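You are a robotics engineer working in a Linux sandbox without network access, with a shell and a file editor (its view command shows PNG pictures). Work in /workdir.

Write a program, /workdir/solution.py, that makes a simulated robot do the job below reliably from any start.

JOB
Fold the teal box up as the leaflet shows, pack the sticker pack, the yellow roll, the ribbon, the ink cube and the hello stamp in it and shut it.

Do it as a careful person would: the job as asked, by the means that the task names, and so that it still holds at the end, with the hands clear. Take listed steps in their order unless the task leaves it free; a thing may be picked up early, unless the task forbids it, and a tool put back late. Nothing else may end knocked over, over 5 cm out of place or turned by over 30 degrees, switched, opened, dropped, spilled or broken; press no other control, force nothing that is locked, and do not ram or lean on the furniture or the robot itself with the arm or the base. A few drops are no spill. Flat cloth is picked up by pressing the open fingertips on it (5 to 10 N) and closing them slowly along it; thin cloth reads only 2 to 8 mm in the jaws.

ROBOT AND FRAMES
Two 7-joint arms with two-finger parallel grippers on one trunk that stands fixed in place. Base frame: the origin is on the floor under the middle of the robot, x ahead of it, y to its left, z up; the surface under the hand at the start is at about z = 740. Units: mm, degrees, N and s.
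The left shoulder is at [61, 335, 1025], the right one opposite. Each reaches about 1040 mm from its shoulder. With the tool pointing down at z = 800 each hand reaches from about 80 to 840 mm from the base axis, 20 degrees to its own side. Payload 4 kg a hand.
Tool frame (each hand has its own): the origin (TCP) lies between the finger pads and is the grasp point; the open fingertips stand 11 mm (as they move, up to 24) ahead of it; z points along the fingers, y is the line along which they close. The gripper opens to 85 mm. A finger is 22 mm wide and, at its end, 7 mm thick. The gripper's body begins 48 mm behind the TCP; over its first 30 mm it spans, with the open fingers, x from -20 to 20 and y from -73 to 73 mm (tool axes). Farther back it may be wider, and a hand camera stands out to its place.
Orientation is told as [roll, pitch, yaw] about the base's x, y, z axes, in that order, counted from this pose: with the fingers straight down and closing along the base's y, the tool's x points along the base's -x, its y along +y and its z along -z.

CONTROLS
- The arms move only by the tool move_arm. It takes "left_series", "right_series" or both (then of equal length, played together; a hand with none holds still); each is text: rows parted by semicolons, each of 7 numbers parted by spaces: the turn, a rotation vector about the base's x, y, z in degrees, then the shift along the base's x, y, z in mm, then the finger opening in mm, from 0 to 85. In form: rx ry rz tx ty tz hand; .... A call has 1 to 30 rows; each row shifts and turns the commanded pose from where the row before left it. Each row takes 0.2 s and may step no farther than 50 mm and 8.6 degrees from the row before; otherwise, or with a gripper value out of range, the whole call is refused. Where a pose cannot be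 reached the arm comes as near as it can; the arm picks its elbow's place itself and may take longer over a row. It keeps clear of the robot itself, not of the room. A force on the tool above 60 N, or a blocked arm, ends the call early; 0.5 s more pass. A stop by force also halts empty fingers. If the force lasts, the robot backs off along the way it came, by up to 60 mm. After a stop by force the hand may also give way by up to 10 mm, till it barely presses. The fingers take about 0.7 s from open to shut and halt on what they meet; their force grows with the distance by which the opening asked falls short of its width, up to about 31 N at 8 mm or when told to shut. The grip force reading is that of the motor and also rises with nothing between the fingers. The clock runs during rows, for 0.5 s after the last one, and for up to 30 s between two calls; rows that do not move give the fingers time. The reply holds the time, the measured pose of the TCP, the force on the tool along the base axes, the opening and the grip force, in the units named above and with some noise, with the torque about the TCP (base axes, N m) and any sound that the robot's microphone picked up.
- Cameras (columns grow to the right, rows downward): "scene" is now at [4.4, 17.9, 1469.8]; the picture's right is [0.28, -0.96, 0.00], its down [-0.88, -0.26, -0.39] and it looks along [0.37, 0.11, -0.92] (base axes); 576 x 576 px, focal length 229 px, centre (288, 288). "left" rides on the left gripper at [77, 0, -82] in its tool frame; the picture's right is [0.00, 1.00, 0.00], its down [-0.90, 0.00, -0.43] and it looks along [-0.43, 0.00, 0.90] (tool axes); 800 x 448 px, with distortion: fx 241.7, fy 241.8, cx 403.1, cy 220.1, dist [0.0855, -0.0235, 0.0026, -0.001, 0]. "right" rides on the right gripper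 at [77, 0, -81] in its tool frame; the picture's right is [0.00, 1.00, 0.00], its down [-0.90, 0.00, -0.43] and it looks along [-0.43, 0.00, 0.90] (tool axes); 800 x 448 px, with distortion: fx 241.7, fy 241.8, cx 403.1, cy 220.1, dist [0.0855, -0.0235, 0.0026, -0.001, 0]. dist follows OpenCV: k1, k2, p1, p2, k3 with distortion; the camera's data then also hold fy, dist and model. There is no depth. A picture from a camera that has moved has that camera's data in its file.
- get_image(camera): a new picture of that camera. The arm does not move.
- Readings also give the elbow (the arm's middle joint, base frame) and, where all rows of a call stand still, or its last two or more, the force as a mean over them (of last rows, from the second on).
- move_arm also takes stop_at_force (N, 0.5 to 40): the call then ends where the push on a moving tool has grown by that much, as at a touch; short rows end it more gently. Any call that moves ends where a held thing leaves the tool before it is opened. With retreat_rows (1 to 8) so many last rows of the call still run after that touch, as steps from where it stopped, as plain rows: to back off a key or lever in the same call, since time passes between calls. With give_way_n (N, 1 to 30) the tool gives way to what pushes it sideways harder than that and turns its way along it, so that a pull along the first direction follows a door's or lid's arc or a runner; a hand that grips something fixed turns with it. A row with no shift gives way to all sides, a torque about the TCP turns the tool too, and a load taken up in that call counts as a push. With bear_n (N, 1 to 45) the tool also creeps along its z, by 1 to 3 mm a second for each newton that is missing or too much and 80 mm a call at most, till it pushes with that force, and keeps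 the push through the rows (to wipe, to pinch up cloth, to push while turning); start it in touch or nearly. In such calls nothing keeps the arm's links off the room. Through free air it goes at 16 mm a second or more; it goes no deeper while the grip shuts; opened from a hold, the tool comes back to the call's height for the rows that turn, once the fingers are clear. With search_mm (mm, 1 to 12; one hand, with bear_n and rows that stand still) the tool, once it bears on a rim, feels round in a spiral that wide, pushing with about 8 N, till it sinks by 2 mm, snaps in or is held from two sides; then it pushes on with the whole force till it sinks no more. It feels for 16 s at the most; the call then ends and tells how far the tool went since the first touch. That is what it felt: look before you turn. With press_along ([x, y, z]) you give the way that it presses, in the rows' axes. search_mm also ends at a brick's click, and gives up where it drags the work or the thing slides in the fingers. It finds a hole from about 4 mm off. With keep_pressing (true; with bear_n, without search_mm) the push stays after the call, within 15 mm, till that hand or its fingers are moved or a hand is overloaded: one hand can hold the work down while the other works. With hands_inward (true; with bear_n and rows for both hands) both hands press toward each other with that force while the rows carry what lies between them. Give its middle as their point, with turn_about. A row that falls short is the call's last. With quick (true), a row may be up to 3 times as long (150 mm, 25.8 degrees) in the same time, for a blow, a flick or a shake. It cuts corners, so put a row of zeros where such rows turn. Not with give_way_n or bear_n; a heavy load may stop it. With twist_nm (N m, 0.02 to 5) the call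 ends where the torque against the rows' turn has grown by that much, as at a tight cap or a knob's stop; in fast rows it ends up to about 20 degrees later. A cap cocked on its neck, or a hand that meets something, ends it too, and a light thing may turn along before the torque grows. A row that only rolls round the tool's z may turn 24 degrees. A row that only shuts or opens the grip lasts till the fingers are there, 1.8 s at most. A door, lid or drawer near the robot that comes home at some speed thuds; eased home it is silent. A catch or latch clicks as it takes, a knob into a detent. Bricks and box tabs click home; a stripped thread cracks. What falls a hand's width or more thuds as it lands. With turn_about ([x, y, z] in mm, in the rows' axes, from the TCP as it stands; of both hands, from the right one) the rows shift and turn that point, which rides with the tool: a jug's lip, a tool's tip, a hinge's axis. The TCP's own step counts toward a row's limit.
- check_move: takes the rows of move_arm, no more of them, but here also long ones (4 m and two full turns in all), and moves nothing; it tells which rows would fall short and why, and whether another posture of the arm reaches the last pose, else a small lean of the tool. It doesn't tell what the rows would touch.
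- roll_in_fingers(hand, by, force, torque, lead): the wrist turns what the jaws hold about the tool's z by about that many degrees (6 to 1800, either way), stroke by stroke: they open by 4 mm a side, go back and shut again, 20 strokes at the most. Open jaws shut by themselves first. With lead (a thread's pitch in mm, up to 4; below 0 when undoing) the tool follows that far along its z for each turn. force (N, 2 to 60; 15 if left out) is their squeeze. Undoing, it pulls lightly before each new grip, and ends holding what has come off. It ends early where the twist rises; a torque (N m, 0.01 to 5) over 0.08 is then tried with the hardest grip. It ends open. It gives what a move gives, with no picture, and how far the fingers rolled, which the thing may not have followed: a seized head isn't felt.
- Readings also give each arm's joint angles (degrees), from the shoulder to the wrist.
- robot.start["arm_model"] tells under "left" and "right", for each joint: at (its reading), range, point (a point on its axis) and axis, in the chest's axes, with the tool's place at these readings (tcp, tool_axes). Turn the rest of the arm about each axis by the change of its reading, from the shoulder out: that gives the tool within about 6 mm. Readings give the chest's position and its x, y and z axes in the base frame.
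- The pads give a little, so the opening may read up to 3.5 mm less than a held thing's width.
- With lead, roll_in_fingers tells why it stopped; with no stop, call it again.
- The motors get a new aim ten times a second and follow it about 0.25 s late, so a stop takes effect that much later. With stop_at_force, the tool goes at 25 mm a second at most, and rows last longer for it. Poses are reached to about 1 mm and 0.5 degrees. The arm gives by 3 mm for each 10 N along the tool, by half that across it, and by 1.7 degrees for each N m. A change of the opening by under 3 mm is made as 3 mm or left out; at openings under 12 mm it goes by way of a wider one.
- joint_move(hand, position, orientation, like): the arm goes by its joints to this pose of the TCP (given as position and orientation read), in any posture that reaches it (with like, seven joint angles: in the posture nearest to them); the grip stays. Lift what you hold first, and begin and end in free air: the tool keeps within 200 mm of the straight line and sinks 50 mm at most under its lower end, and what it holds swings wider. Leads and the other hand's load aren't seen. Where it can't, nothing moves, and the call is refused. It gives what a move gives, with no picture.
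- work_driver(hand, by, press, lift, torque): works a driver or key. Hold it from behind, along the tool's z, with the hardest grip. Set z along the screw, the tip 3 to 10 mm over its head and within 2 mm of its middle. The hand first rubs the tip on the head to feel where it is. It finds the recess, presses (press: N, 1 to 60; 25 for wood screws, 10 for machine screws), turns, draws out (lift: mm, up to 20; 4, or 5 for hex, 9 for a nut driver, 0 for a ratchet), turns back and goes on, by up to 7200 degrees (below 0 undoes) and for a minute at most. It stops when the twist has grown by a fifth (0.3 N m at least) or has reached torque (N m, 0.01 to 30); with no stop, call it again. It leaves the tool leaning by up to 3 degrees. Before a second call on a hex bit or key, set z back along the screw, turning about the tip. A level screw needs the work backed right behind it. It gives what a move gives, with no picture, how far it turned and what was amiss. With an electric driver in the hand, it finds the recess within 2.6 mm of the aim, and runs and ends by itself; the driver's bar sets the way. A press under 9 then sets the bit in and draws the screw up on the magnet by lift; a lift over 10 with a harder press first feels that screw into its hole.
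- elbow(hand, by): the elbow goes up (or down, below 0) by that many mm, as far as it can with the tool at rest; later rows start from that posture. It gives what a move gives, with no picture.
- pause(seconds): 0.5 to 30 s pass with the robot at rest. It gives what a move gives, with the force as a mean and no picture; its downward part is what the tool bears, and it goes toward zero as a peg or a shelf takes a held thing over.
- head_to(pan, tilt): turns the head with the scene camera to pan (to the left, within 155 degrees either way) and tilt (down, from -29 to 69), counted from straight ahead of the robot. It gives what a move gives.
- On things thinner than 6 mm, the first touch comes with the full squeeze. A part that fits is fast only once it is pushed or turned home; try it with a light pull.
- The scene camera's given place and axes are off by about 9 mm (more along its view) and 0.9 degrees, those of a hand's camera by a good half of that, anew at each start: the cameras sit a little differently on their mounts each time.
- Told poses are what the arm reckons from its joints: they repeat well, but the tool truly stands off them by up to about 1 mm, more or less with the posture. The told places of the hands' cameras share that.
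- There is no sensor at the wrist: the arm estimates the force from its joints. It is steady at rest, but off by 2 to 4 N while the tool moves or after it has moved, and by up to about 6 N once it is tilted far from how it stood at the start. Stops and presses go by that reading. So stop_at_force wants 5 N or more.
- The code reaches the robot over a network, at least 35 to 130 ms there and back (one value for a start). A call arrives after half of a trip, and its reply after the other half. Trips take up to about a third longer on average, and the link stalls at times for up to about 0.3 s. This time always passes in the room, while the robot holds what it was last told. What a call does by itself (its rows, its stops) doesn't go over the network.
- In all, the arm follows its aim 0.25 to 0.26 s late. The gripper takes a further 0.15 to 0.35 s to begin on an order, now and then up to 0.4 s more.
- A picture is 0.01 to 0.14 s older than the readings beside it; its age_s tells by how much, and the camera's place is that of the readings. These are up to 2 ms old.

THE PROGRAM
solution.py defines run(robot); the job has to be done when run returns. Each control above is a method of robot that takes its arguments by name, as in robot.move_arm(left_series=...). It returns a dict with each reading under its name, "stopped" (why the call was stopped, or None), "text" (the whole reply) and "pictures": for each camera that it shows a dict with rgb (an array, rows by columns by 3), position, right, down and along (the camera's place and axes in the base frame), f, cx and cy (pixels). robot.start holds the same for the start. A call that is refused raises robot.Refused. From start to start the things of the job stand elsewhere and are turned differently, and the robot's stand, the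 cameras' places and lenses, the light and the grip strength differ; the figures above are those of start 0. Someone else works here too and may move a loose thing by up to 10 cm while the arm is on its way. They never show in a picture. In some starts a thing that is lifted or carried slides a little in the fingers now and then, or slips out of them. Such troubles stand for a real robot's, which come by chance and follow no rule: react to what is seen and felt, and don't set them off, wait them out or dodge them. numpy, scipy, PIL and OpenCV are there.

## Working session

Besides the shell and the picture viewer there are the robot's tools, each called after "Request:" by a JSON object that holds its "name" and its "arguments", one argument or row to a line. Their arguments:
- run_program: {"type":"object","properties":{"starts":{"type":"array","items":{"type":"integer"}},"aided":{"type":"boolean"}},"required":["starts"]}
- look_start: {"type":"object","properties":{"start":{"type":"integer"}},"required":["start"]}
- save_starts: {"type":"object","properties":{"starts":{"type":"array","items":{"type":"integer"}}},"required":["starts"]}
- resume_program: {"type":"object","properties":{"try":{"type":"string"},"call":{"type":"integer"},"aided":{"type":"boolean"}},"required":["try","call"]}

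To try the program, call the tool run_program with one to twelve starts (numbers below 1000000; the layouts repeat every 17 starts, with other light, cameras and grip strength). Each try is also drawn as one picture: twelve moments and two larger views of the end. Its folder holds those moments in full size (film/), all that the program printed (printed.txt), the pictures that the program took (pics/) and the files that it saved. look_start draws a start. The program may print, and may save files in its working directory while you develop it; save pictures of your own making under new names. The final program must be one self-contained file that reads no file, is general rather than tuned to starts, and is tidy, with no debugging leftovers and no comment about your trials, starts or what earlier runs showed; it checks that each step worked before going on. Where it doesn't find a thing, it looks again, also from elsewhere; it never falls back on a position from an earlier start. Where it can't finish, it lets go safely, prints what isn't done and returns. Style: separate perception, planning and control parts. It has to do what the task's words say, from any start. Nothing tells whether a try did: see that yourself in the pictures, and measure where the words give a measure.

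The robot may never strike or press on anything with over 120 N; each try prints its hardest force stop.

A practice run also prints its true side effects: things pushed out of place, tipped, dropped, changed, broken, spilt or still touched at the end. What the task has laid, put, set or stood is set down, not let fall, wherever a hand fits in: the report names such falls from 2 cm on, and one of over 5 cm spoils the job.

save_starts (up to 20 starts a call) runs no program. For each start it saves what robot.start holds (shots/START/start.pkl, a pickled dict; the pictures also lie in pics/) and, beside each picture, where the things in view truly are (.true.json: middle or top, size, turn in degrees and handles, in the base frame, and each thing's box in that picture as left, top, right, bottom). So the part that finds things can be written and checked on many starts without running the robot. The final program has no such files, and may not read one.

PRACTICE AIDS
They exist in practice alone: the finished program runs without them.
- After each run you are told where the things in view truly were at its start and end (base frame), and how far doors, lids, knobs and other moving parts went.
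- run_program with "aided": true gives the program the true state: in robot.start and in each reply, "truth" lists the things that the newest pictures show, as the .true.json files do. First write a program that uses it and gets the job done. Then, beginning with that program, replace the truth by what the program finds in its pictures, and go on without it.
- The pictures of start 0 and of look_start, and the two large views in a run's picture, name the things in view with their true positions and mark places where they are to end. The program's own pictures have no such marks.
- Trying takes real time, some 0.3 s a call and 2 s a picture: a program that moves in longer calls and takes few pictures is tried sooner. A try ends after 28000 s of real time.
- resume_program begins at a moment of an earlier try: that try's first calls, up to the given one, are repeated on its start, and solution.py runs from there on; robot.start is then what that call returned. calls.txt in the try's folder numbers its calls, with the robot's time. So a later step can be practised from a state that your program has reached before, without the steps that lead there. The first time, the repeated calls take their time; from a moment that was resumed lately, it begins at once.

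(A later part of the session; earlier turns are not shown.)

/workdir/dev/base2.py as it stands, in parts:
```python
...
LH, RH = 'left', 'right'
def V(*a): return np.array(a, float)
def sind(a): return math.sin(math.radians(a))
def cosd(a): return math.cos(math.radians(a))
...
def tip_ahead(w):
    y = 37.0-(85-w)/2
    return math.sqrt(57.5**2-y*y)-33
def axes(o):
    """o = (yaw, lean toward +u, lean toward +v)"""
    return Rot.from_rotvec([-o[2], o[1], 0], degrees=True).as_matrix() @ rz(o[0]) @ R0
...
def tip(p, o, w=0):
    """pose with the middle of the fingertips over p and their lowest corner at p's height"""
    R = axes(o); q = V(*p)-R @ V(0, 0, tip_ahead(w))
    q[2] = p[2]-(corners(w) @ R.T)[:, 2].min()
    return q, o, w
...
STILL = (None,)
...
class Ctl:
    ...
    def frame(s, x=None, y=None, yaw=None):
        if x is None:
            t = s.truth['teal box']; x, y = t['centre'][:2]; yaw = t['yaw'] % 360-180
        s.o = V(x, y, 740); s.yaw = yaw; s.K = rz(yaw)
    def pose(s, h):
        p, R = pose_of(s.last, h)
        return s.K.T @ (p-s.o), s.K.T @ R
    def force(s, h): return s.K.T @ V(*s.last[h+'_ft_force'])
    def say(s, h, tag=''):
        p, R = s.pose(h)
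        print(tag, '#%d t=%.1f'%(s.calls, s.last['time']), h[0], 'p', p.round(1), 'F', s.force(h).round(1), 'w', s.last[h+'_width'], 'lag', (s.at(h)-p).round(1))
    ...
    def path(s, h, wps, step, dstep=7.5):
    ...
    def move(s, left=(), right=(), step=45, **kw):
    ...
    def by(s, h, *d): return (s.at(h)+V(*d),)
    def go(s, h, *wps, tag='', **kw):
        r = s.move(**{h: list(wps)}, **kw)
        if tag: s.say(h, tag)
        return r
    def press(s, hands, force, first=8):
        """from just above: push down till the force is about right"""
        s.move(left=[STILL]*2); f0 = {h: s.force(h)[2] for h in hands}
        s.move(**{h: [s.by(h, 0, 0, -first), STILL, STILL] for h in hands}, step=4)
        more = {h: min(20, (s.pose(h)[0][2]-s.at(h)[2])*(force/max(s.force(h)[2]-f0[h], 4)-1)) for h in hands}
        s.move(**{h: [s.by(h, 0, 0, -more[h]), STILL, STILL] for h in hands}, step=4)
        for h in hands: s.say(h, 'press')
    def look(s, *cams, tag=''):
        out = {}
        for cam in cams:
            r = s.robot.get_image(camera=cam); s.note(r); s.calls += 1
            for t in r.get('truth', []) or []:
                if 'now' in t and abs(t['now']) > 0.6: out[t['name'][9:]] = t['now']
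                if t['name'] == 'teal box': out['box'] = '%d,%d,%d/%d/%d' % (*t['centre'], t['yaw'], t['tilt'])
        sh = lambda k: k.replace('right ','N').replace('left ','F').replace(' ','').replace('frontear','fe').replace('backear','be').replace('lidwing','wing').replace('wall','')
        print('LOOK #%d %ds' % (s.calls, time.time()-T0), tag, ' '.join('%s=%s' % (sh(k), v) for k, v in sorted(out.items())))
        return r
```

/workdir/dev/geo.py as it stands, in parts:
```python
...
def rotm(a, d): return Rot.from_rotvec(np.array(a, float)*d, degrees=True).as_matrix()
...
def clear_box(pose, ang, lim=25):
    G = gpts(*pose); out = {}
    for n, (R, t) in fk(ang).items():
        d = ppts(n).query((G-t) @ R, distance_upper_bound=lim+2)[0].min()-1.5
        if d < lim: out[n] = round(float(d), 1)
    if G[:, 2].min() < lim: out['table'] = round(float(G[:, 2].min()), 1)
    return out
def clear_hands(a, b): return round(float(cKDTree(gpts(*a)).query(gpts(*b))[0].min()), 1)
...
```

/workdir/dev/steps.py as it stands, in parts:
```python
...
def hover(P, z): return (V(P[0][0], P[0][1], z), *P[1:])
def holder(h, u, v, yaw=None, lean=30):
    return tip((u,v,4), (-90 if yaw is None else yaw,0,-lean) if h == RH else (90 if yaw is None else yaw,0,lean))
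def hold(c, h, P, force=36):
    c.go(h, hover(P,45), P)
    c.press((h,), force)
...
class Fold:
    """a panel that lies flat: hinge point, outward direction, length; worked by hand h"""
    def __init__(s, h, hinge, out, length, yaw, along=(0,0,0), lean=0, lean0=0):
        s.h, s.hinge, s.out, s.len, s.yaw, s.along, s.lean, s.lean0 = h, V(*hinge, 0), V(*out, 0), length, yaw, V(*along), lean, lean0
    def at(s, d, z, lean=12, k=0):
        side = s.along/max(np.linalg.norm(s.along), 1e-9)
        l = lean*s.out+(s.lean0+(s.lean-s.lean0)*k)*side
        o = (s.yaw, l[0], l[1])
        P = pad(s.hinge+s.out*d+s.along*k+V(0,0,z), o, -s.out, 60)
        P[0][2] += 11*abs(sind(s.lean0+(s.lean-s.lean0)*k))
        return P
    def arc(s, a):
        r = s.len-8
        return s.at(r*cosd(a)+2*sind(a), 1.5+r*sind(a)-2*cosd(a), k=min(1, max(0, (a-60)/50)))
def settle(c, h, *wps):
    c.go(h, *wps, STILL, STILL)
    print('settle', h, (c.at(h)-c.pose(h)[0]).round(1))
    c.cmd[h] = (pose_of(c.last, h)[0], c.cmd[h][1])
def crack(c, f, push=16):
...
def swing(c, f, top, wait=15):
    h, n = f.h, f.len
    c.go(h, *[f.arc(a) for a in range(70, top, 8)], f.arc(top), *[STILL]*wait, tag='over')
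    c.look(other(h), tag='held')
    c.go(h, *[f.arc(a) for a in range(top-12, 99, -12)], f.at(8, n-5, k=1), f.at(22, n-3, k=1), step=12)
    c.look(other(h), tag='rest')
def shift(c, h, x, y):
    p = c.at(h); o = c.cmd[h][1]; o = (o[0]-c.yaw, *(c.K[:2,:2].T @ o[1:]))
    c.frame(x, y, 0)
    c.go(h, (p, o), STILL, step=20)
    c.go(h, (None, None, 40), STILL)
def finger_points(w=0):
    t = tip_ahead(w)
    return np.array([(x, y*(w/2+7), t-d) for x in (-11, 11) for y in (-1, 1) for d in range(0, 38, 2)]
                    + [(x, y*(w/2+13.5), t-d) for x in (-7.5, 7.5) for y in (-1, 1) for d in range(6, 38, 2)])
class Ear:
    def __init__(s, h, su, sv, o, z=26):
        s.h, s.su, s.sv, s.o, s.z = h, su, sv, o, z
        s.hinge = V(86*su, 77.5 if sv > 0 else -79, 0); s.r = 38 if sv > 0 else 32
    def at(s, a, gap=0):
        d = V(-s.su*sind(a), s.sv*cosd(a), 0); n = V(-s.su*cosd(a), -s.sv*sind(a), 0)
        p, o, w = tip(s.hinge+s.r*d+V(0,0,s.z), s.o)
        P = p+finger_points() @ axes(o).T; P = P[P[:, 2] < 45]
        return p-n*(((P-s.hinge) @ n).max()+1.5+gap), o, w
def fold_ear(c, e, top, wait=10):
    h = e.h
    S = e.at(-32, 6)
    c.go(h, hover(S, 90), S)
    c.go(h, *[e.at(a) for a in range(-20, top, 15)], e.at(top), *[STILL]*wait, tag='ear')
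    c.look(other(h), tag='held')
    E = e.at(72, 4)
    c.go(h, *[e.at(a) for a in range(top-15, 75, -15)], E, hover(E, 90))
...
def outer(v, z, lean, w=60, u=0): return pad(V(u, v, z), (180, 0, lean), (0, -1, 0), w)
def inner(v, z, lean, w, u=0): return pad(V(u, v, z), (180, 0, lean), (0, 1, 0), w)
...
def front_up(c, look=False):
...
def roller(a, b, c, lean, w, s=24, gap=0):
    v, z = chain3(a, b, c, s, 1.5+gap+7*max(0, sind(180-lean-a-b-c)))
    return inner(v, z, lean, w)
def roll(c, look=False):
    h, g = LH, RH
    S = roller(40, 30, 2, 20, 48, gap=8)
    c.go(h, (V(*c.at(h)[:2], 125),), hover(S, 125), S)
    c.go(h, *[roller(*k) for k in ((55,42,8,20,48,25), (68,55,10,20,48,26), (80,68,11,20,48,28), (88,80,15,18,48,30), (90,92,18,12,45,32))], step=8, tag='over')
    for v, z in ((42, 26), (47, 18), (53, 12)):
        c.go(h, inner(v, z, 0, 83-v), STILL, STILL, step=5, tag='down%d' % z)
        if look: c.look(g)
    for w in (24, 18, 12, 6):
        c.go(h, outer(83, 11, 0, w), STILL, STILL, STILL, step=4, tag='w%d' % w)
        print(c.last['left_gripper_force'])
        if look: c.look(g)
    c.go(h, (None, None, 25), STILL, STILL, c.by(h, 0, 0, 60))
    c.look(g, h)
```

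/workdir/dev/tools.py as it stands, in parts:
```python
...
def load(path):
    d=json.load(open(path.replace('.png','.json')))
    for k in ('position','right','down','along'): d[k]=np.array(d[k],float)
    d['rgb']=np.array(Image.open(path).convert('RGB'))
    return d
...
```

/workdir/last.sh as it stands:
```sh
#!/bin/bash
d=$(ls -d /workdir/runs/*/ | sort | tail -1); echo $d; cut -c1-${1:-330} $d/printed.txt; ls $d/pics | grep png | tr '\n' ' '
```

```bash
cd /workdir; cat > /tmp/lay.py <<'EOF'
import json, glob, numpy as np
for n in range(17):
    T={}
    for f in glob.glob(f'/workdir/shots/{n}/pics/000_*.true.json'):
        for t in json.load(open(f))['things']: T[t['name']]=t
    b=T['teal box']; lf=T.get('teal box leaflet')
    it=[(k[:6],int(T[k]['centre'][0]),int(T[k]['centre'][1])) for k in ('sticker pack','yellow roll','ribbon','ink cube','hello stamp','new roller') if k in T]
    it.sort(key=lambda a:a[2])
    print(n,'box',b['centre'][:2],round(b['yaw']%360-180),'leaf',lf and lf['centre'][:2],it)
EOF
python3 /tmp/lay.py
```

```text
0 box [409.0, -109.0] -15 leaf [699.0, -93.0] [('ribbon', 314, 105), ('sticke', 490, 136), ('ink cu', 368, 170), ('yellow', 479, 245), ('hello ', 319, 334), ('new ro', 450, 380)]
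1 box [402.0, -199.0] -10 leaf [696.0, -181.0] [('ribbon', 481, 64), ('ink cu', 654, 103), ('yellow', 290, 123), ('sticke', 590, 133), ('hello ', 401, 202)]
2 box [365.0, -180.0] -4 leaf [713.0, -249.0] [('ink cu', 414, 37), ('hello ', 321, 75), ('sticke', 609, 106), ('yellow', 395, 116), ('ribbon', 499, 210), ('new ro', 450, 280)]
3 box [471.0, -214.0] 15 leaf None [('sticke', 488, 25), ('ribbon', 436, 119), ('ink cu', 354, 125), ('hello ', 602, 125), ('yellow', 493, 201), ('new ro', 500, 280)]
4 box [334.0, -246.0] -6 leaf [659.0, -166.0] [('yellow', 429, -4), ('hello ', 365, 143), ('sticke', 455, 145), ('ribbon', 294, 213), ('ink cu', 487, 256), ('new ro', 400, 280)]
5 box [388.0, -228.0] -8 leaf None [('ribbon', 476, 43), ('ink cu', 284, 67), ('sticke', 369, 82), ('yellow', 358, 177), ('hello ', 494, 217)]
6 box [420.0, -298.0] -11 leaf None [('ribbon', 494, -78), ('sticke', 594, -22), ('yellow', 438, 22), ('ink cu', 692, 46), ('hello ', 509, 117), ('new ro', 500, 180)]
7 box [487.0, -228.0] 10 leaf None [('ink cu', 567, -10), ('yellow', 452, 56), ('sticke', 530, 92), ('hello ', 606, 186), ('ribbon', 379, 234)]
8 box [396.0, -181.0] -26 leaf None [('ink cu', 298, 14), ('hello ', 398, 58), ('yellow', 640, 68), ('ribbon', 535, 94), ('sticke', 339, 145), ('new ro', 450, 280)]
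9 box [376.0, -192.0] 4 leaf None [('hello ', 298, 79), ('ink cu', 358, 81), ('sticke', 473, 83), ('yellow', 307, 186), ('ribbon', 432, 206), ('new ro', 400, 280)]
10 box [504.0, -100.0] -33 leaf None [('sticke', 374, 97), ('ribbon', 515, 188), ('yellow', 621, 199), ('hello ', 439, 265), ('ink cu', 587, 317), ('new ro', 500, 330)]
11 box [414.0, -60.0] 1 leaf None [('hello ', 255, 129), ('yellow', 379, 221), ('ribbon', 534, 251), ('sticke', 435, 315), ('ink cu', 320, 315)]
12 box [407.0, -196.0] -24 leaf None [('ink cu', 299, 4), ('sticke', 478, 44), ('hello ', 351, 89), ('yellow', 325, 239), ('ribbon', 500, 256), ('new ro', 450, 330)]
13 box [374.0, -216.0] 7 leaf [716.0, -228.0] [('yellow', 475, -36), ('ink cu', 481, 41), ('hello ', 305, 64), ('sticke', 414, 206), ('ribbon', 324, 239), ('new ro', 450, 280)]
14 box [493.0, -213.0] -1 leaf None [('ribbon', 347, 65), ('sticke', 442, 82), ('yellow', 559, 100), ('ink cu', 412, 184), ('hello ', 506, 185), ('new ro', 500, 280)]
15 box [437.0, -235.0] 16 leaf None [('sticke', 641, -11), ('ribbon', 472, 50), ('ink cu', 356, 71), ('yellow', 566, 181), ('new ro', 500, 230), ('hello ', 445, 236)]
16 box [475.0, -252.0] -9 leaf None [('yellow', 652, -9), ('hello ', 368, 4), ('ribbon', 571, 28), ('sticke', 491, 104), ('ink cu', 336, 105), ('new ro', 450, 230)]
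```

```bash
cd /workdir; cat >> dev/steps.py <<'EOF'
def touch(p, n, o, w=0):
    """pose with the fingertips over p, touching the plane through p with the normal n"""
    R = axes(o); n = V(*n); q = V(*p)-R @ V(0, 0, tip_ahead(w))
    return q-n*(((q+finger_points(w) @ R.T)-V(*p)) @ n).min(), o, w
def tray_at(a, push, zc=22):
    n, t = V(0, cosd(a), sind(a)), V(0, -sind(a), cosd(a))
    return touch(V(0, -81, 1.5)+(163.5-push)*n+zc*t, n, (90, 0, 35-a/9))
EOF
cat >> dev/geo.py <<'EOF'
def lidframe(pose, back):
    """a pose given in the frame of the flat lid -> the base's frame"""
    R = rotm((-1,0,0), back); c = np.array([0,-81,1.5])
    return (R @ (pose[0]-c)+c, R @ pose[1], pose[2])
EOF
cat > /tmp/chk.py <<'EOF'
import sys; sys.path.insert(0,'/workdir/dev')
exec(open('/workdir/dev/base2.py').read()); exec(open('/workdir/dev/steps.py').read())
import geo
def G(P): return (P[0], axes(P[1]), P[2])
A={'near':90,'far':90,'nearB':80,'farB':80,'nearF':90,'farF':90,'front':90,'top':90,'inner':90}
def cb(P,b,**k):
    r=geo.clear_box(geo.lidframe(G(P),b),{**A,'back':b,**k}); r.pop('table',None); return r
for H in (holder(RH,0,-110,-180),holder(RH,0,-112,-180,35)):
  for a in (0,50,90): print(a,cb(H,a),cb(tray_at(a,0),a),geo.clear_hands(G(H),G(tray_at(a,0))))
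print('near wing')
for yaw in (90,270):
  f=Fold(LH,(-81,-190),(-1,0),38,yaw,(0,1,0),15,15)
  for H in (holder(RH,30,-258,-180),):
    for P in (f.at(44,0,6),f.arc(90),f.arc(175)): print(yaw,cb(P,52),geo.clear_hands(G(H),G(P)))
print('far wing')
for yaw in (-90,-270):
  f=Fold(RH,(81,-225),(1,0),38,yaw,(0,-10,0),15,0)
  for H in (holder(LH,-20,-175,180,20),holder(LH,-20,-175,90,20),holder(LH,-20,-175,90,30)):
    print('H',cb(H,52,nearW=95))
    for P in (f.at(44,0,6),f.arc(90),f.arc(175)): print(yaw,cb(P,52,nearW=95),geo.clear_hands(G(H),G(P)))
print('flap')
f=Fold(RH,(0,-277),(0,-1),39,-180,(1,0,0),0,0)
for H in (holder(LH,-20,-175,180,20),holder(LH,-20,-160,90,20),holder(LH,-20,-150,90,30)):
    print('H',cb(H,52,nearW=95,farW=95))
    for P in (f.at(45,0,6),f.arc(90),f.arc(120),f.arc(160)): print(cb(P,52,nearW=95,farW=95),geo.clear_hands(G(H),G(P)))
EOF
python3 /tmp/chk.py
```

```text
0 {'base': 23.3, 'back': 1.1, 'lid': 3.5} {'base': 22.6, 'farF': 16.7, 'nearF': 16.8, 'front': 0.0, 'top': 9.6, 'inner': 7.0} 174.4
50 {'base': 23.3, 'farB': 23.3, 'nearB': 23.3, 'back': 1.1, 'lid': 3.5} {'base': 11.0, 'farF': 16.7, 'nearF': 16.8, 'front': 0.0, 'top': 11.3, 'inner': 7.0} 106.3
90 {'base': 18.8, 'far': 14.6, 'front': 20.3, 'top': 14.4, 'inner': 13.5, 'back': 1.1, 'lid': 3.5} {'base': 10.1, 'farF': 16.9, 'nearF': 16.9, 'front': 0.0, 'top': 15.8, 'inner': 7.0} 36.9
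0 {'back': 1.1, 'lid': 2.2} {'base': 22.6, 'farF': 16.7, 'nearF': 16.8, 'front': 0.0, 'top': 9.6, 'inner': 7.0} 185.7
50 {'farB': 23.3, 'nearB': 23.3, 'back': 1.1, 'lid': 2.2} {'base': 11.0, 'farF': 16.7, 'nearF': 16.8, 'front': 0.0, 'top': 11.3, 'inner': 7.0} 117.7
90 {'base': 21.9, 'top': 22.7, 'inner': 21.8, 'back': 1.1, 'lid': 2.2} {'base': 10.1, 'farF': 16.9, 'nearF': 16.9, 'front': 0.0, 'top': 15.8, 'inner': 7.0} 45.5
near wing
90 {'lid': 3.3, 'nearW': 4.4} 66.0
90 {} 57.7
90 {'lid': 1.8, 'nearW': 16.6} 34.7
270 {'near': -1.3, 'lid': 3.3, 'nearW': 4.4} 77.6
270 {'near': 1.5} 63.0
270 {'near': 14.7, 'lid': 1.8, 'nearW': 16.6} 52.2
far wing
H {'nearB': 24.1, 'lid': 1.1}
-90 {'lid': 3.3, 'farW': 5.2} 0.1
-90 {} 0.6
-90 {'lid': 1.8, 'farW': 16.1} 1.6
H {'lid': 1.0}
-90 {'lid': 3.3, 'farW': 5.2} 22.7
-90 {} 0.5
-90 {'lid': 1.8, 'farW': 16.1} 0.7
H {'nearF': 20.3, 'front': 15.0, 'top': 13.7, 'inner': 13.6, 'lid': 1.1}
-90 {'lid': 3.3, 'farW': 5.2} 22.9
-90 {} 8.7
-90 {'lid': 1.8, 'farW': 16.1} 8.4
H {'nearB': 24.1, 'lid': 1.1}
-270 {'lid': 3.3, 'farW': 5.2} 7.4
-270 {} 22.7
-270 {'lid': 1.8, 'farW': 16.1} 29.7
H {'lid': 1.0}
-270 {'lid': 3.3, 'farW': 5.2} 35.5
-270 {} 0.5
-270 {'lid': 1.8, 'farW': 16.1} 9.1
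H {'nearF': 20.3, 'front': 15.0, 'top': 13.7, 'inner': 13.6, 'lid': 1.1}
-270 {'lid': 3.3, 'farW': 5.2} 38.9
-270 {} 14.0
-270 {'lid': 1.8, 'farW': 16.1} 24.0
flap
H {'nearB': 24.1, 'lid': 1.1}
{'lid': 3.3, 'flap': 4.7} 31.7
{} 0.4
{'lid': 24.9} 0.4
{'lid': 9.5, 'flap': 19.4} 0.5
H {'nearB': 22.9, 'back': 21.6, 'lid': 1.0}
{'lid': 3.3, 'flap': 4.7} 14.8
{} 0.3
{'lid': 24.9} 0.1
{'lid': 9.5, 'flap': 19.4} 0.3
H {'base': 16.8, 'near': 8.1, 'nearF': 0.3, 'nearB': 14.6, 'front': -1.3, 'top': -0.7, 'inner': -0.9, 'back': 12.3, 'lid': 1.0}
{'lid': 3.3, 'flap': 4.7} 49.9
{} 10.4
{'lid': 24.9} 1.0
{'lid': 9.5, 'flap': 19.4} 0.7
```

```bash
cd /workdir; cat > /tmp/chk.py <<'EOF'
import sys; sys.path.insert(0,'/workdir/dev')
exec(open('/workdir/dev/base2.py').read()); exec(open('/workdir/dev/steps.py').read())
import geo
def G(P): return (P[0], axes(P[1]), P[2])
A={'near':90,'far':90,'nearB':80,'farB':80,'nearF':90,'farF':90,'front':90,'top':90,'inner':90}
def cb(P,b,**k):
    r=geo.clear_box(geo.lidframe(G(P),b),{**A,'back':b,**k}); r.pop('table',None); return r
f=Fold(LH,(-81,-185),(-1,0),38,90,(0,1,0),15,10)
for H in (holder(RH,10,-258,-180),):
    for P in (f.at(44,0,6),f.arc(90),f.arc(175)): print(cb(P,52),geo.clear_hands(G(H),G(P)))
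print('far wing')
for H in (tip((-15,-172,4),(0,-5,20)),tip((-20,-165,4),(0,-10,20))):
  print('H',cb(H,52,nearW=95))
  for f in (Fold(RH,(81,-235),(1,0),38,-270,(0,-5,0),15,8),):
    for P in (f.at(44,0,6),f.arc(90),f.arc(175)): print(cb(P,52,nearW=95),geo.clear_hands(G(H),G(P)))
  f=Fold(RH,(30,-277),(0,-1),39,-180,(1,0,0),10,0)
  for P in (f.at(45,0,6),f.arc(90),f.arc(120),f.arc(160)): print('flap',cb(P,52,nearW=95,farW=95),geo.clear_hands(G(H),G(P)))
EOF
python3 /tmp/chk.py
```

```text
{'lid': 3.3, 'nearW': 4.5} 44.5
{} 50.1
{'lid': 1.8, 'nearW': 16.6} 16.6
far wing
H {'near': 24.6, 'nearB': 23.3, 'lid': 1.1}
{'lid': 3.4, 'farW': 5.0} 49.4
{} 37.4
{'lid': 1.8, 'flap': 25.0, 'farW': 16.1} 35.8
flap {'lid': 3.3, 'flap': 4.7} 38.8
flap {} 23.1
flap {'lid': 24.9} 23.7
flap {'lid': 9.6, 'flap': 19.9} 12.2
H {'near': 17.8, 'nearB': 15.7, 'back': 23.7, 'lid': 1.1}
{'lid': 3.4, 'farW': 5.0} 63.0
{} 48.6
{'lid': 1.8, 'flap': 25.0, 'farW': 16.1} 50.8
flap {'lid': 3.3, 'flap': 4.7} 51.6
flap {} 37.7
flap {'lid': 24.9} 33.1
flap {'lid': 9.6, 'flap': 19.9} 24.2
```

```bash
cd /workdir; cat >> dev/steps.py <<'EOF'
def free(c, h, z=110):
    """lift a hand off and take its true place as the aim"""
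    settle(c, h, (V(*c.at(h)[:2], max(z, c.at(h)[2])),))
def raise_tray(c):
    S = tray_at(0, -8)
    settle(c, LH, hover(S, 100), S)
    c.go(LH, tray_at(0, 7), *[tray_at(a, 7) for a in range(4, 30, 4)], STILL, STILL, step=6, tag='28')
    c.look(RH)
    c.go(LH, *[tray_at(a, 6) for a in range(34, 96, 6)], *[STILL]*20, tag='94')
    c.look(RH)
    c.go(LH, *[tray_at(a, 4) for a in range(86, 55, -6)], tray_at(52, 0), tray_at(50, -25))
    c.look(RH)
EOF
cat > dev/e10.py <<'EOF'
def run(robot):
    c = Ctl(robot); c.frame(410, -230, -1)
    G = tip((0, 77.5, 22), (180,0,0), 35)
    c.move(left=[hover(G, 100), G], right=[(V(0,-90,120),)])
    c.move(left=[(None, None, 0), STILL, STILL], right=[(V(40,-150,150),)]); c.say(LH)
    shift(c, LH, 455, -170)
    H = holder(RH, 0, -111, -180, 33)
    c.move(left=[c.by(LH,0,0,60), hover(tray_at(0,-8), 100)], right=[hover(H, 100)])
    hold(c, RH, H, 30)
    c.look(RH); c.frame()
    raise_tray(c)
    near = Fold(LH,(-81,-185),(-1,0),38,90,(0,1,0),15,10)
    H = holder(RH, 15, -258, -180)
    c.go(RH, (V(*c.at(RH)[:2], 40),), step=8)
    S = near.at(44, 12, 6)
    c.move(right=[hover(H, 50)], left=[hover(tray_at(50,-25), 240), hover(S, 240), hover(S, 100)])
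    hold(c, RH, H)
    crack(c, near, 17)
    swing(c, near, 178, 25)
EOF
cat dev/base2.py dev/steps.py dev/e10.py > solution.py; tail -1 runs/033*/calls.txt
```

```text
124 212.1 s get_image
```

Request:
{"name": "resume_program", "arguments": {
  "try": "033_start14",
  "call": 124,
  "aided": true
}}

```text
start 14: the program ran to its end; ended at 282 s after 36 calls; force stops 0; side effects: order lid is still touched; picture: runs/034_start14/film.png
truly, at the start (base frame, mm): teal box middle [493.0, -213.0, 741.0], turned 179.0 degrees; sticker pack middle [442.0, 82.0, 748.0], turned -137.0 degrees; teal box inside top [493.0, -215.0, 743.0], turned 179.0 degrees; yellow roll middle [559.0, 100.0, 751.0], turned 87.0 degrees; ribbon middle [347.0, 65.0, 749.0], turned 105.0 degrees; ink cube middle [412.0, 184.0, 749.0], turned 37.0 degrees; hello stamp middle [506.0, 185.0, 750.0], turned -159.0 degrees; black thumb nut middle [550.0, 400.0, 867.0], turned -90.0 degrees; white drive gear middle [550.0, 400.0, 853.0], turned -90.0 degrees; orange collar middle [550.0, 400.0, 841.0], turned -90.0 degrees; new roller middle [500.0, 280.0, 754.0], turned -90.0 degrees; ball bearing middle [550.0, 400.0, 829.0], turned -90.0 degrees; brass sleeve middle [550.0, 400.0, 815.0], turned -90.0 degrees; green guide wheel middle [550.0, 400.0, 801.0], turned -90.0 degrees; worn roller middle [550.0, 400.0, 782.0], turned -90.0 degrees; teal box front wall middle [494.0, -109.0, 741.0], turned to -0.0 degrees (shut 90.0, open 0.0)
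truly, at the end (base frame, mm): teal box middle [462.0, -200.0, 809.0], turned 178.0 degrees; sticker pack middle [442.0, 82.0, 748.0], turned -137.0 degrees; teal box inside top [462.0, -202.0, 809.0], turned 178.0 degrees; yellow roll middle [559.0, 100.0, 751.0], turned 87.0 degrees; ribbon middle [347.0, 65.0, 749.0], turned 105.0 degrees; ink cube middle [412.0, 184.0, 749.0], turned 37.0 degrees; teal box lid flap middle [454.0, -470.0, 741.0], turned to 0.3 degrees (shut 90.0, open 0.0); teal box right lid wing middle [357.0, -375.0, 743.0], turned to 5.7 degrees (shut 90.0, open 0.0); teal box lid middle [457.0, -376.0, 741.0], turned to 9.2 degrees (shut 90.0, open 0.0); teal box right back ear middle [395.0, -273.0, 764.0], turned to 77.3 degrees (shut 90.0, open 0.0); teal box left lid wing middle [556.0, -381.0, 742.0], turned to 1.4 degrees (shut 90.0, open 0.0); teal box back wall middle [460.0, -277.0, 745.0], turned to 38.7 degrees (shut 90.0, open 0.0); teal box right side middle [372.0, -214.0, 824.0], turned to 83.1 degrees (shut 90.0, open 0.0); teal box left back ear middle [524.0, -277.0, 764.0], turned to 77.3 degrees (shut 90.0, open 0.0); teal box right front ear middle [402.0, -165.0, 884.0], turned to 90.7 degrees (shut 90.0, open 0.0); teal box left side middle [551.0, -219.0, 824.0], turned to 83.1 degrees (shut 90.0, open 0.0)
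truly, parts that move: teal box front wall turns from 90 (shut) to 0 (open) degrees: -0 at the start, -0 to 91.1 on the way, 56 at the end; teal box wall top turns from 90 (shut) to 0 (open) degrees: 75.9 at the start, 44.7 to 85.7 on the way, 45.1 at the end; teal box back wall turns from 90 (shut) to 0 (open) degrees: 0 at the start, -0.1 to 91.2 on the way, 38.7 at the end; teal box left back ear turns from 90 (shut) to 0 (open) degrees: 73.2 at the start, 73.2 to 95.3 on the way, 77.3 at the end; teal box inner wall turns from 90 (shut) to 0 (open) degrees: 102.9 at the start, 59.5 to 102.9 on the way, 59.5 at the end; teal box right back ear turns from 90 (shut) to 0 (open) degrees: 75.3 at the start, 75.3 to 95.3 on the way, 77.3 at the end; teal box left front ear turns from 90 (shut) to 0 (open) degrees: 89.6 at the start, 83.9 to 96.6 on the way, 83.9 at the end; teal box left side turns from 90 (shut) to 0 (open) degrees: 88.5 at the start, 83.1 to 89 on the way, 83.1 at the end
 #2 t=214.7 l p [-0.1 77.5 45. ] F [-0.   0.7  0.4] w 9.6 lag [ 0.1 -0.   0.2]
press #9 t=226.4 r p [   0.4 -124.8   23.4] F [-4.2 -3.9 22.7] w 0.0 lag [-0.4  0.6 -8.5]
LOOK #10 52s  box=455,-171,741/-180/0 front=89.4 inner=93.8 Fbe=73.2 Ffe=89.6 Nbe=75.3 Nfe=89.6 top=85.2
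settle left [ 0.7 -0.2 -0.1]
28 #12 t=232.6 l p [  2.4  74.3 119.6] F [-2.6 16.8  7.6] w 0.0 lag [-2.4 -9.8 -2. ]
LOOK #13 67s  back=15.2 box=456,-180,784/180/25 front=90.6 inner=93.9 Fbe=74.2 Ffe=90.4 lid=10.1 Nbe=75.5 top=85.2
94 #15 t=240.1 l p [  -1.  -105.3  191.5] F [-2.4  0.4  8.4] w 0.0 lag [ 1.   1.1 -7.1]
LOOK #16 81s  back=91.2 box=456,-255,823/179/91 front=91.1 inner=59.5 Fbe=95.3 Ffe=96.6 Fside=83.3 lid=13.9 Nbe=95.3 top=44.7
LOOK #18 87s  back=48.8 box=457,-200,803/179/49 front=56.2 inner=59.5 Fbe=80.8 Ffe=83.9 lid=13.9 Nbe=80.9 Nfe=90.9 top=45.1
press #24 t=252.8 r p [  15.4 -271.3   23.6] F [-6.  -0.1 25.9] w 0.0 lag [ -0.4   1.2 -11.5]
settle left [ 0.2 -0.8 -0.8]
push #27 t=258.2 l p [ -88.5 -183.5   22.7] F [-15.9   3.8   6.3] w 63.2 lag [14.4  2.1 -1. ]
lift #28 t=261.8 l p [ -83.  -182.    36.3] F [-18.1   6.4  -0.1] w 63.2 lag [16.3  0.6  4.5]
60 #31 t=269.8 l p [ -67.6 -181.3   51.3] F [-1.1  0.1  0.1] w 60.4 lag [1.  0.1 1. ]
over #33 t=279.1 l p [ -26.2 -178.2   30.7] F [-1.2  0.   1.2] w 60.4 lag [ 0.6 -0.1  0.8]
LOOK #34 152s held back=38.7 box=462,-200,809/178/48 Fbe=77.3 Fwing=1.4 Fside=83.1 lid=9.2 Nbe=77.3 Nwing=5.7 Nside=83.1
LOOK #36 159s rest back=38.7 box=462,-200,809/178/48 Fbe=77.3 Fwing=1.4 lid=9.2 Nbe=77.3 Nfe=90.7 Nwing=5.7 Nside=83.1
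```

```bash
cd /workdir; python3 - <<'EOF'
s=open('dev/base2.py').read()
a=s.index("    def press(s, hands"); b=s.index("    def look(s")
s=s[:a]+'''    def press(s, hands, force, first=14):
        h = hands[0]
        s.go(h, STILL, STILL); f0 = s.force(h)[2]
        s.go(h, s.by(h, 0, 0, -first), STILL, STILL, step=4)
        for _ in range(3):
            miss = force-(s.force(h)[2]-f0)
            if miss < 3: break
            s.go(h, s.by(h, 0, 0, -min(12, miss/2.0)), STILL, STILL, step=4)
        s.say(h, 'press')
'''+s[b:]
open('dev/base2.py','w').write(s)
s=open('dev/steps.py').read()
s=s.replace("def __init__(s, h, su, sv, o, z=26)","def __init__(s, h, su, sv, o, z=22)")
s=s.replace("s.hinge = V(86*su, 77.5 if sv > 0 else -79, 0); s.r = 38 if sv > 0 else 32","s.hinge = V(88.5*su, 77.5 if sv > 0 else -79, 0); s.r = 40 if sv > 0 else 35")
a=s.index("def roll(c, look"); b=s.index("def touch(")
s=s[:a]+'''def roll(c):
    h, g = LH, RH
    S = roller(40, 30, 2, 20, 48, gap=8)
    c.go(h, (V(*c.at(h)[:2], 125),), hover(S, 125), S)
    c.go(h, *[roller(*k) for k in ((55,42,8,20,48,25), (68,55,10,20,48,26), (80,68,11,20,48,28), (88,80,15,18,48,30), (90,92,18,12,45,32))], step=8, tag='over')
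    for v, z in ((42, 26), (47, 18), (53, 11), (58, 7)):
        c.go(h, inner(v, z, 0, 83-v), STILL, STILL, step=5, tag='down%d' % z)
    c.look(g)
    for w in (17, 10, 0):
        c.go(h, outer(83, 9, 0, w), *[STILL]*4, step=4, tag='w%d' % w)
    c.look(g)
    c.go(h, (None, None, 22), STILL, STILL, tip((0, 77.5, 60), (180,0,0), 22))
    settle(c, h, tip((0, 70, 60), (180,0,0)), STILL, STILL)
    c.go(h, tip((0, 70, 38), (180,0,0)), STILL, STILL, step=4, tag='click')
    c.go(h, tip((0, 70, 60), (180,0,0)))
    c.look(g)
'''+s[b:]
open('dev/steps.py','w').write(s)
EOF
cat > dev/job.py <<'EOF'
def back_ears(c):
    c.go(RH, (V(*c.at(RH)[:2], 110),))
    fold_ear(c, Ear(RH, 1, -1, (-270, 0, -15)), 168, 15)
    fold_ear(c, Ear(RH, -1, -1, (-270, 15, -15)), 168, 15)
def front_ears(c):
    H = holder(RH, 0, -45, -180)
    c.go(LH, (V(*c.at(LH)[:2], 60),), step=8)
    e = Ear(LH, 1, 1, (180,-10,20))
    c.move(left=[(V(*c.at(LH)[:2], 130),), hover(e.at(-32, 8), 130)], right=[hover(H, 110)])
    settle(c, LH)
    hold(c, RH, H, 30)
    c.look(RH); c.frame()
    fold_ear(c, e, 155, 15)
    fold_ear(c, Ear(LH, -1, 1, (180, 0, 15)), 155, 15)
def front_wall(c):
    c.go(LH, hover(outer(182, 60, 6), 100))
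    c.look(RH); c.frame()
    front_up(c, True)
def move_over(c, x, y):
    G = tip((0, 77.5, 22), (180,0,0), 35)
    c.move(left=[hover(G, 85), STILL, STILL, G], right=[(V(*c.at(RH)[:2], 50),), (V(0,-90,120),)])
    c.move(left=[(None, None, 0), STILL, STILL], right=[(V(40,-150,150),)]); c.say(LH)
    shift(c, LH, x, y)
def back_wall(c):
    H = holder(RH, 0, -106, -180, 33)
    c.move(left=[c.by(LH,0,0,60), hover(tray_at(0,-8), 100)], right=[hover(H, 100)])
    hold(c, RH, H, 34)
    c.look(RH); c.frame()
    raise_tray(c)
def near_wing(c):
    near = Fold(LH,(-81,-185),(-1,0),38,90,(0,1,0),15,10)
    H = holder(RH, 15, -258, -180)
    c.go(RH, (V(*c.at(RH)[:2], 45),), step=8)
    S = near.at(44, 12, 6)
    c.move(right=[hover(H, 50)], left=[hover(tray_at(50,-25), 240), hover(S, 240), hover(S, 100)])
    hold(c, RH, H, 38)
    c.look(RH)
    crack(c, near, 17)
    swing(c, near, 178, 25)
EOF
cat > dev/e11.py <<'EOF'
def run(robot):
    c = Ctl(robot); c.frame(412, -235, -2)
    back_ears(c); front_ears(c); front_wall(c); roll(c)
    c.frame(); move_over(c, 455, -170); back_wall(c); near_wing(c)
EOF
cat dev/base2.py dev/steps.py dev/job.py dev/e11.py > solution.py; sed -n 39,43p runs/027*/calls.txt
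```

```text
39 87.4 s get_image
40 90.1 s move_arm
41 90.2 s get_image
42 91.2 s move_arm
43 92.9 s move_arm
```

Request:
{"name": "resume_program", "arguments": {
  "try": "027_start14",
  "call": 41,
  "aided": true
}}

```text
start 14: the program crashed; ended at 238 s after 80 calls; force stops 0; side effects: none; picture: runs/035_start14/film.png
truly, at the start (base frame, mm): teal box middle [493.0, -213.0, 741.0], turned 179.0 degrees; sticker pack middle [442.0, 82.0, 748.0], turned -137.0 degrees; teal box inside top [493.0, -215.0, 743.0], turned 179.0 degrees; yellow roll middle [559.0, 100.0, 751.0], turned 87.0 degrees; ribbon middle [347.0, 65.0, 749.0], turned 105.0 degrees; ink cube middle [412.0, 184.0, 749.0], turned 37.0 degrees; hello stamp middle [506.0, 185.0, 750.0], turned -159.0 degrees; black thumb nut middle [550.0, 400.0, 867.0], turned -90.0 degrees; white drive gear middle [550.0, 400.0, 853.0], turned -90.0 degrees; orange collar middle [550.0, 400.0, 841.0], turned -90.0 degrees; new roller middle [500.0, 280.0, 754.0], turned -90.0 degrees; ball bearing middle [550.0, 400.0, 829.0], turned -90.0 degrees; brass sleeve middle [550.0, 400.0, 815.0], turned -90.0 degrees; green guide wheel middle [550.0, 400.0, 801.0], turned -90.0 degrees; worn roller middle [550.0, 400.0, 782.0], turned -90.0 degrees; teal box front wall middle [494.0, -109.0, 741.0], turned to -0.0 degrees (shut 90.0, open 0.0)
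truly, at the end (base frame, mm): teal box middle [422.0, -234.0, 742.0], turned 179.0 degrees; sticker pack middle [442.0, 82.0, 748.0], turned -137.0 degrees; teal box inside top [422.0, -236.0, 743.0], turned 179.0 degrees; yellow roll middle [559.0, 100.0, 751.0], turned 87.0 degrees; ribbon middle [347.0, 65.0, 749.0], turned 105.0 degrees; ink cube middle [412.0, 184.0, 749.0], turned 37.0 degrees; hello stamp middle [506.0, 185.0, 750.0], turned -159.0 degrees; teal box lid flap middle [415.0, -532.0, 742.0], turned to 0.0 degrees (shut 90.0, open 0.0); teal box lid middle [417.0, -437.0, 742.0], turned to -0.4 degrees (shut 90.0, open 0.0); teal box left lid wing middle [517.0, -443.0, 742.0], turned to 0.0 degrees (shut 90.0, open 0.0); teal box right lid wing middle [318.0, -438.0, 742.0], turned to 0.0 degrees (shut 90.0, open 0.0); teal box back wall middle [420.0, -338.0, 742.0], turned to 0.5 degrees (shut 90.0, open 0.0); teal box left back ear middle [484.0, -322.0, 766.0], turned to 72.2 degrees (shut 90.0, open 0.0); teal box right back ear middle [355.0, -311.0, 768.0], turned to 89.7 degrees (shut 90.0, open 0.0); teal box right side middle [332.0, -232.0, 764.0], turned to 80.4 degrees (shut 90.0, open 0.0); teal box left side middle [510.0, -236.0, 764.0], turned to 85.6 degrees (shut 90.0, open 0.0)
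truly, parts that move: teal box front wall turns from 90 (shut) to 0 (open) degrees: -0 at the start, -2.7 to 11.9 on the way, -1.2 at the end; teal box back wall turns from 90 (shut) to 0 (open) degrees: -0 at the start, -0.1 to 1.6 on the way, 0.5 at the end; teal box right back ear turns from 90 (shut) to 0 (open) degrees: 0 at the start, -63 to 157.1 on the way, 89.7 at the end; teal box left back ear turns from 90 (shut) to 0 (open) degrees: 0 at the start, -58.7 to 159.8 on the way, 72.2 at the end; teal box right side turns from 90 (shut) to 0 (open) degrees: 0 at the start, 0 to 156.3 on the way, 80.4 at the end; teal box left side turns from 90 (shut) to 0 (open) degrees: 0 at the start, 0 to 155 on the way, 85.6 at the end; teal box right front ear turns from 90 (shut) to 0 (open) degrees: -0 at the start, -63 to 150.5 on the way, 84.9 at the end; teal box lid turns from 90 (shut) to 0 (open) degrees: 0 at the start, -0.4 to 0.1 on the way, -0.4 at the end

LOOK #52 345s  box=411,-232,741/178/0 inner=-1.2 Fbe=90.5 Ffe=84.5 Fside=79.1 Nbe=89.8 Nfe=84.9
w17 #53 t=192.4 l p [ 0.9 75.4 33.8] F [-0.3 -0.  -0.5] w 16.4 lag [-0.9 -0.9 -0.4]
w10 #54 t=194.0 l p [ 0.8 79.2 33.6] F [ 0.  -0.8  0.4] w 9.2 lag [-0.8 -1.2 -0.1]
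w0 #55 t=195.8 l p [ 0.6 83.8 34. ] F [-0.   0.2  0.4] w 0.0 lag [-0.6 -0.8 -0.8]
LOOK #56 356s  box=411,-232,741/178/0 inner=-1.2 Fbe=90.5 Ffe=84.5 Fside=79.1 Nbe=89.8 Nfe=84.9
settle left [-0.5 -1.  -0.5]
click #59 t=201.8 l p [-0.2 69.6 62.8] F [-1.   0.3  0.5] w 0.0 lag [ 0.2  0.4 -0.6]
LOOK #61 371s  box=411,-232,741/178/0 Fbe=90.5 Ffe=84.5 Fside=79.1 Nbe=89.8 Nfe=84.9 Nside=80.4
 #63 t=205.7 l p [ 0.5 77.  46.1] F [0.2 0.6 0.5] w 0.0 lag [-0.5  0.5 -0.9]
press #69 t=216.7 r p [   0.4 -118.6   32.7] F [-11.3  -0.3  47.9] w 0.0 lag [ -0.4  -0.6 -18.6]
LOOK #70 393s  box=420,-233,742/179/0 front=-0.9 inner=-0.8 Fbe=91.6 Ffe=84.5 Fside=92.2 Nbe=89.8 Nside=80.4 top=1.4
settle left [ 0.8 -0.1 -0.4]
28 #72 t=223.1 l p [  0.8  64.7 118.1] F [-1.2  0.8  0.6] w 0.0 lag [-0.8 -0.2 -0.5]
LOOK #73 406s  box=421,-233,742/179/0 front=-1.0 Fbe=91.6 Ffe=84.5 Fside=92.2 Nbe=89.8 Nfe=84.9 Nside=80.4 top=1.4
94 #75 t=230.7 l p [  -0.8 -102.   185.7] F [-3.2  6.1  1.2] w 0.0 lag [ 0.8 -2.2 -1.3]
LOOK #76 422s  back=1.6 box=422,-233,742/179/1 front=-2.7 Fbe=90.9 Ffe=84.4 Fside=92.3 Nbe=89.8 Nside=80.4
LOOK #78 428s  back=1.6 box=422,-233,742/179/0 front=-2.0 Fbe=91.0 Ffe=84.4 Fside=92.3 Nbe=89.7 Nside=80.4
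  ! 80  ['left hand out of reach, approached as far as the arm can: row 8 (row 8: joint 4 at its end (1 is at the shoulder); short by 40.0 mm and 4.0 degrees)']
Traceback (most recent call last):
  File "solution.py", line 313, in run
    c.frame(); move_over(c, 455, -170); back_wall(c); near_wing(c)
                                                      ~~~~~~~~~^^^
  File "solution.py", line 305, in near_wing
    c.move(right=[hover(H, 50)], left=[hover(tray_at(50,-25), 240), hover(S, 240), hover(S, 100)])
    ~~~~~~^^^^^^^^^^^^^^^^^^^^^^^^^^^^^^^^^^^^^^^^^^^^^^^^^^^^^^^^^^^^^^^^^^^^^^^^^^^^^^^^^^^^^^^^
  File "solution.py", line 98, in move
    if 'out of reach' in s.last['text']: raise RuntimeError('short')
                                         ^^^^^^^^^^^^^^^^^^^^^^^^^^^
RuntimeError: short
```

```bash
cd /workdir; ./last.sh | head -48; grep -n get_image runs/035*/calls.txt | tr '\n' ' '
```

```text
/workdir/runs/035_start14/
ear #3 t=99.9 r p [ 66.2 -54.5  47.8] F [-1.1 -3.2 -3.9] w 0.0 lag [-0.6  0.2  0.5]
LOOK #4 168s held box=412,-235,741/178/0 Fbe=159.8 Ffe=-27.3 Fside=79.9 Nfe=-28.9 Nside=85.5
ear #7 t=112.8 r p [-60.4 -53.6  48.4] F [-1.8 -4.2 -0.3] w 0.0 lag [-1.4 -0.2  0.8]
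LOOK #8 194s held box=412,-235,741/178/0 Ffe=-27.2 Fside=79.8 Nbe=157.1 Nfe=-28.9 Nside=80.3
settle left [ 1.9 -5.  20.2]
press #15 t=125.3 r p [  0.2 -57.5  23.6] F [-2.7 -1.9 26.6] w 0.0 lag [-0.2  0.4 -9.1]
LOOK #16 216s  box=411,-232,741/178/0 Fbe=90.6 Ffe=-27.2 Fside=79.8 Nbe=89.9 Nside=80.3
ear #18 t=132.9 l p [54.3 55.9 48.8] F [-1.8  0.9  0.2] w 0.0 lag [ 0.7 -0.6 -0.1]
LOOK #19 233s held box=411,-232,741/178/0 Fbe=90.6 Ffe=149.7 Fside=79.4 Nbe=89.8 Nside=80.3
ear #22 t=144.6 l p [-58.4  54.5  47.4] F [0.9 2.1 0.3] w 0.0 lag [-0.2 -0.9 -0.2]
LOOK #23 256s held box=411,-232,741/178/0 Fbe=90.6 Ffe=84.6 Fside=79.1 Nbe=89.8 Nfe=150.5 Nside=80.5
LOOK #26 264s  box=411,-232,741/178/0 Fbe=90.6 Ffe=84.6 Fside=79.1 Nbe=89.8 Nside=80.4
settle left [ 0.3 -0.   0.3]
push #29 t=153.4 l p [  1.4 146.2  21.7] F [-2.1 15.2  9.4] w 63.2 lag [ -1.4 -10.1  -1.6]
lift1 #30 t=154.8 l p [  1.3 146.3  25.1] F [-0.4 13.6 -0.1] w 62.4 lag [ -1.3 -10.2   2.3]
lift4 #31 t=156.4 l p [  1.3 144.9  33.7] F [-0.4 11.3  1.2] w 62.4 lag [-1.3 -8.8  2.3]
lift8 #32 t=158.0 l p [  1.3 142.1  44.9] F [-0.1  9.4  2.2] w 62.0 lag [-1.3 -7.4  1.1]
LOOK #33 282s  box=411,-233,741/178/0 front=5.8 inner=8.2 Fbe=90.5 Ffe=84.5 Fside=79.1 Nbe=89.8 Nfe=84.9 top=8.8
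lift16 #34 t=160.2 l p [  1.5 134.3  61.6] F [-0.7  9.6  2.4] w 62.0 lag [-1.5 -5.7  0.7]
lift24 #35 t=162.0 l p [  0.4 122.6  76. ] F [-0.3  0.8 -0.4] w 60.4 lag [-0.4 -0.4 -0.4]
lift30 #36 t=163.6 l p [  0.6 116.1  84.9] F [ 0.1  0.6 -0.4] w 60.4 lag [-0.6 -0.2 -0.9]
LOOK #37 292s  box=411,-233,741/178/0 inner=-1.2 Fbe=90.5 Ffe=84.5 Fside=79.1 Nbe=89.8 Nfe=84.9
LOOK #39 298s  box=411,-233,741/178/0 inner=-1.2 Fbe=90.5 Ffe=84.5 Fside=79.1 Nbe=89.8 Nfe=84.9
40 #40 t=170.8 l p [  0.6 108.2  85.7] F [-0.6  0.9  0.6] w 60.4 lag [-0.6 -0.5 -0.1]
LOOK #41 305s  box=411,-232,741/178/0 inner=-1.2 Fbe=90.5 Ffe=84.5 Fside=79.1 Nbe=89.8 Nfe=84.9
90 #42 t=175.3 l p [ 0.2 33.3 98.1] F [-0.1 -0.3  0.4] w 60.4 lag [-0.2 -0.4 -0. ]
LOOK #43 314s  box=411,-232,741/178/0 Fbe=90.5 Ffe=84.5 Fside=79.1 Nbe=89.8 Nfe=84.9 Nside=80.4
LOOK #45 321s  box=411,-232,741/178/0 inner=-1.2 Fbe=90.5 Ffe=84.5 Fside=79.1 Nbe=89.8 Nfe=84.9
over #47 t=185.0 l p [ 0.9 70.7 54.3] F [0.3 0.4 0.8] w 45.6 lag [-0.9 -0.7 -0.3]
down26 #48 t=186.4 l p [ 0.7 63.2 49. ] F [-0.7  0.4  0.7] w 41.6 lag [-0.7 -0.7 -0.5]
down18 #49 t=187.8 l p [ 1. 66. 42.] F [0.5 0.7 0. ] w 36.4 lag [-1.  -1.  -0.9]
down11 #50 t=189.2 l p [ 0.8 69.3 35.1] F [ 0.  -0.2  0.7] w 30.4 lag [-0.8 -1.3 -0.4]
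down7 #51 t=190.5 l p [ 0.8 71.3 32. ] F [-0.1 -0.3  0.9] w 25.6 lag [-0.8 -0.8 -0.9]
LOOK #52 345s  box=411,-232,741/178/0 inner=-1.2 Fbe=90.5 Ffe=84.5 Fside=79.1 Nbe=89.8 Nfe=84.9
w17 #53 t=192.4 l p [ 0.9 75.4 33.8] F [-0.3 -0.  -0.5] w 16.4 lag [-0.9 -0.9 -0.4]
w10 #54 t=194.0 l p [ 0.8 79.2 33.6] F [ 0.  -0.8  0.4] w 9.2 lag [-0.8 -1.2 -0.1]
w0 #55 t=195.8 l p [ 0.6 83.8 34. ] F [-0.   0.2  0.4] w 0.0 lag [-0.6 -0.8 -0.8]
LOOK #56 356s  box=411,-232,741/178/0 inner=-1.2 Fbe=90.5 Ffe=84.5 Fside=79.1 Nbe=89.8 Nfe=84.9
settle left [-0.5 -1.  -0.5]
click #59 t=201.8 l p [-0.2 69.6 62.8] F [-1.   0.3  0.5] w 0.0 lag [ 0.2  0.4 -0.6]
LOOK #61 371s  box=411,-232,741/178/0 Fbe=90.5 Ffe=84.5 Fside=79.1 Nbe=89.8 Nfe=84.9 Nside=80.4
 #63 t=205.7 l p [ 0.5 77.  46.1] F [0.2 0.6 0.5] w 0.0 lag [-0.5  0.5 -0.9]
press #69 t=216.7 r p [   0.4 -118.6   32.7] F [-11.3  -0.3  47.9] w 0.0 lag [ -0.4  -0.6 -18.6]
LOOK #70 393s  box=420,-233,742/179/0 front=-0.9 inner=-0.8 Fbe=91.6 Ffe=84.5 Fside=92.2 Nbe=89.8 Nside=80.4 top=1.4
settle left [ 0.8 -0.1 -0.4]
28 #72 t=223.1 l p [  0.8  64.7 118.1] F [-1.2  0.8  0.6] w 0.0 lag [-0.8 -0.2 -0.5]
LOOK #73 406s  box=421,-233,742/179/0 front=-1.0 Fbe=91.6 Ffe=84.5 Fside=92.2 Nbe=89.8 Nfe=84.9 Nside=80.4 top=1.4
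7:7 13.8 s get_image 16:16 38.0 s get_image 18:18 41.5 s get_image 30:30 64.5 s get_image 39:39 87.4 s get_image 41:41 90.2 s get_image 45:45 100.0 s get_image 49:49 112.9 s get_image 57:57 125.5 s get_image 60:60 133.0 s get_image 64:64 144.7 s get_image 67:67 148.1 s get_image 74:74 158.1 s get_image 78:78 163.7 s get_image 80:80 166.5 s get_image 82:82 170.8 s get_image 84:84 175.4 s get_image 86:86 178.4 s get_image 93:93 190.6 s get_image 97:97 195.9 s get_image 102:102 202.7 s get_image 111:111 216.8 s get_image 114:114 223.2 s get_image 117:117 230.8 s get_image 119:119 233.2 s get_image 
```

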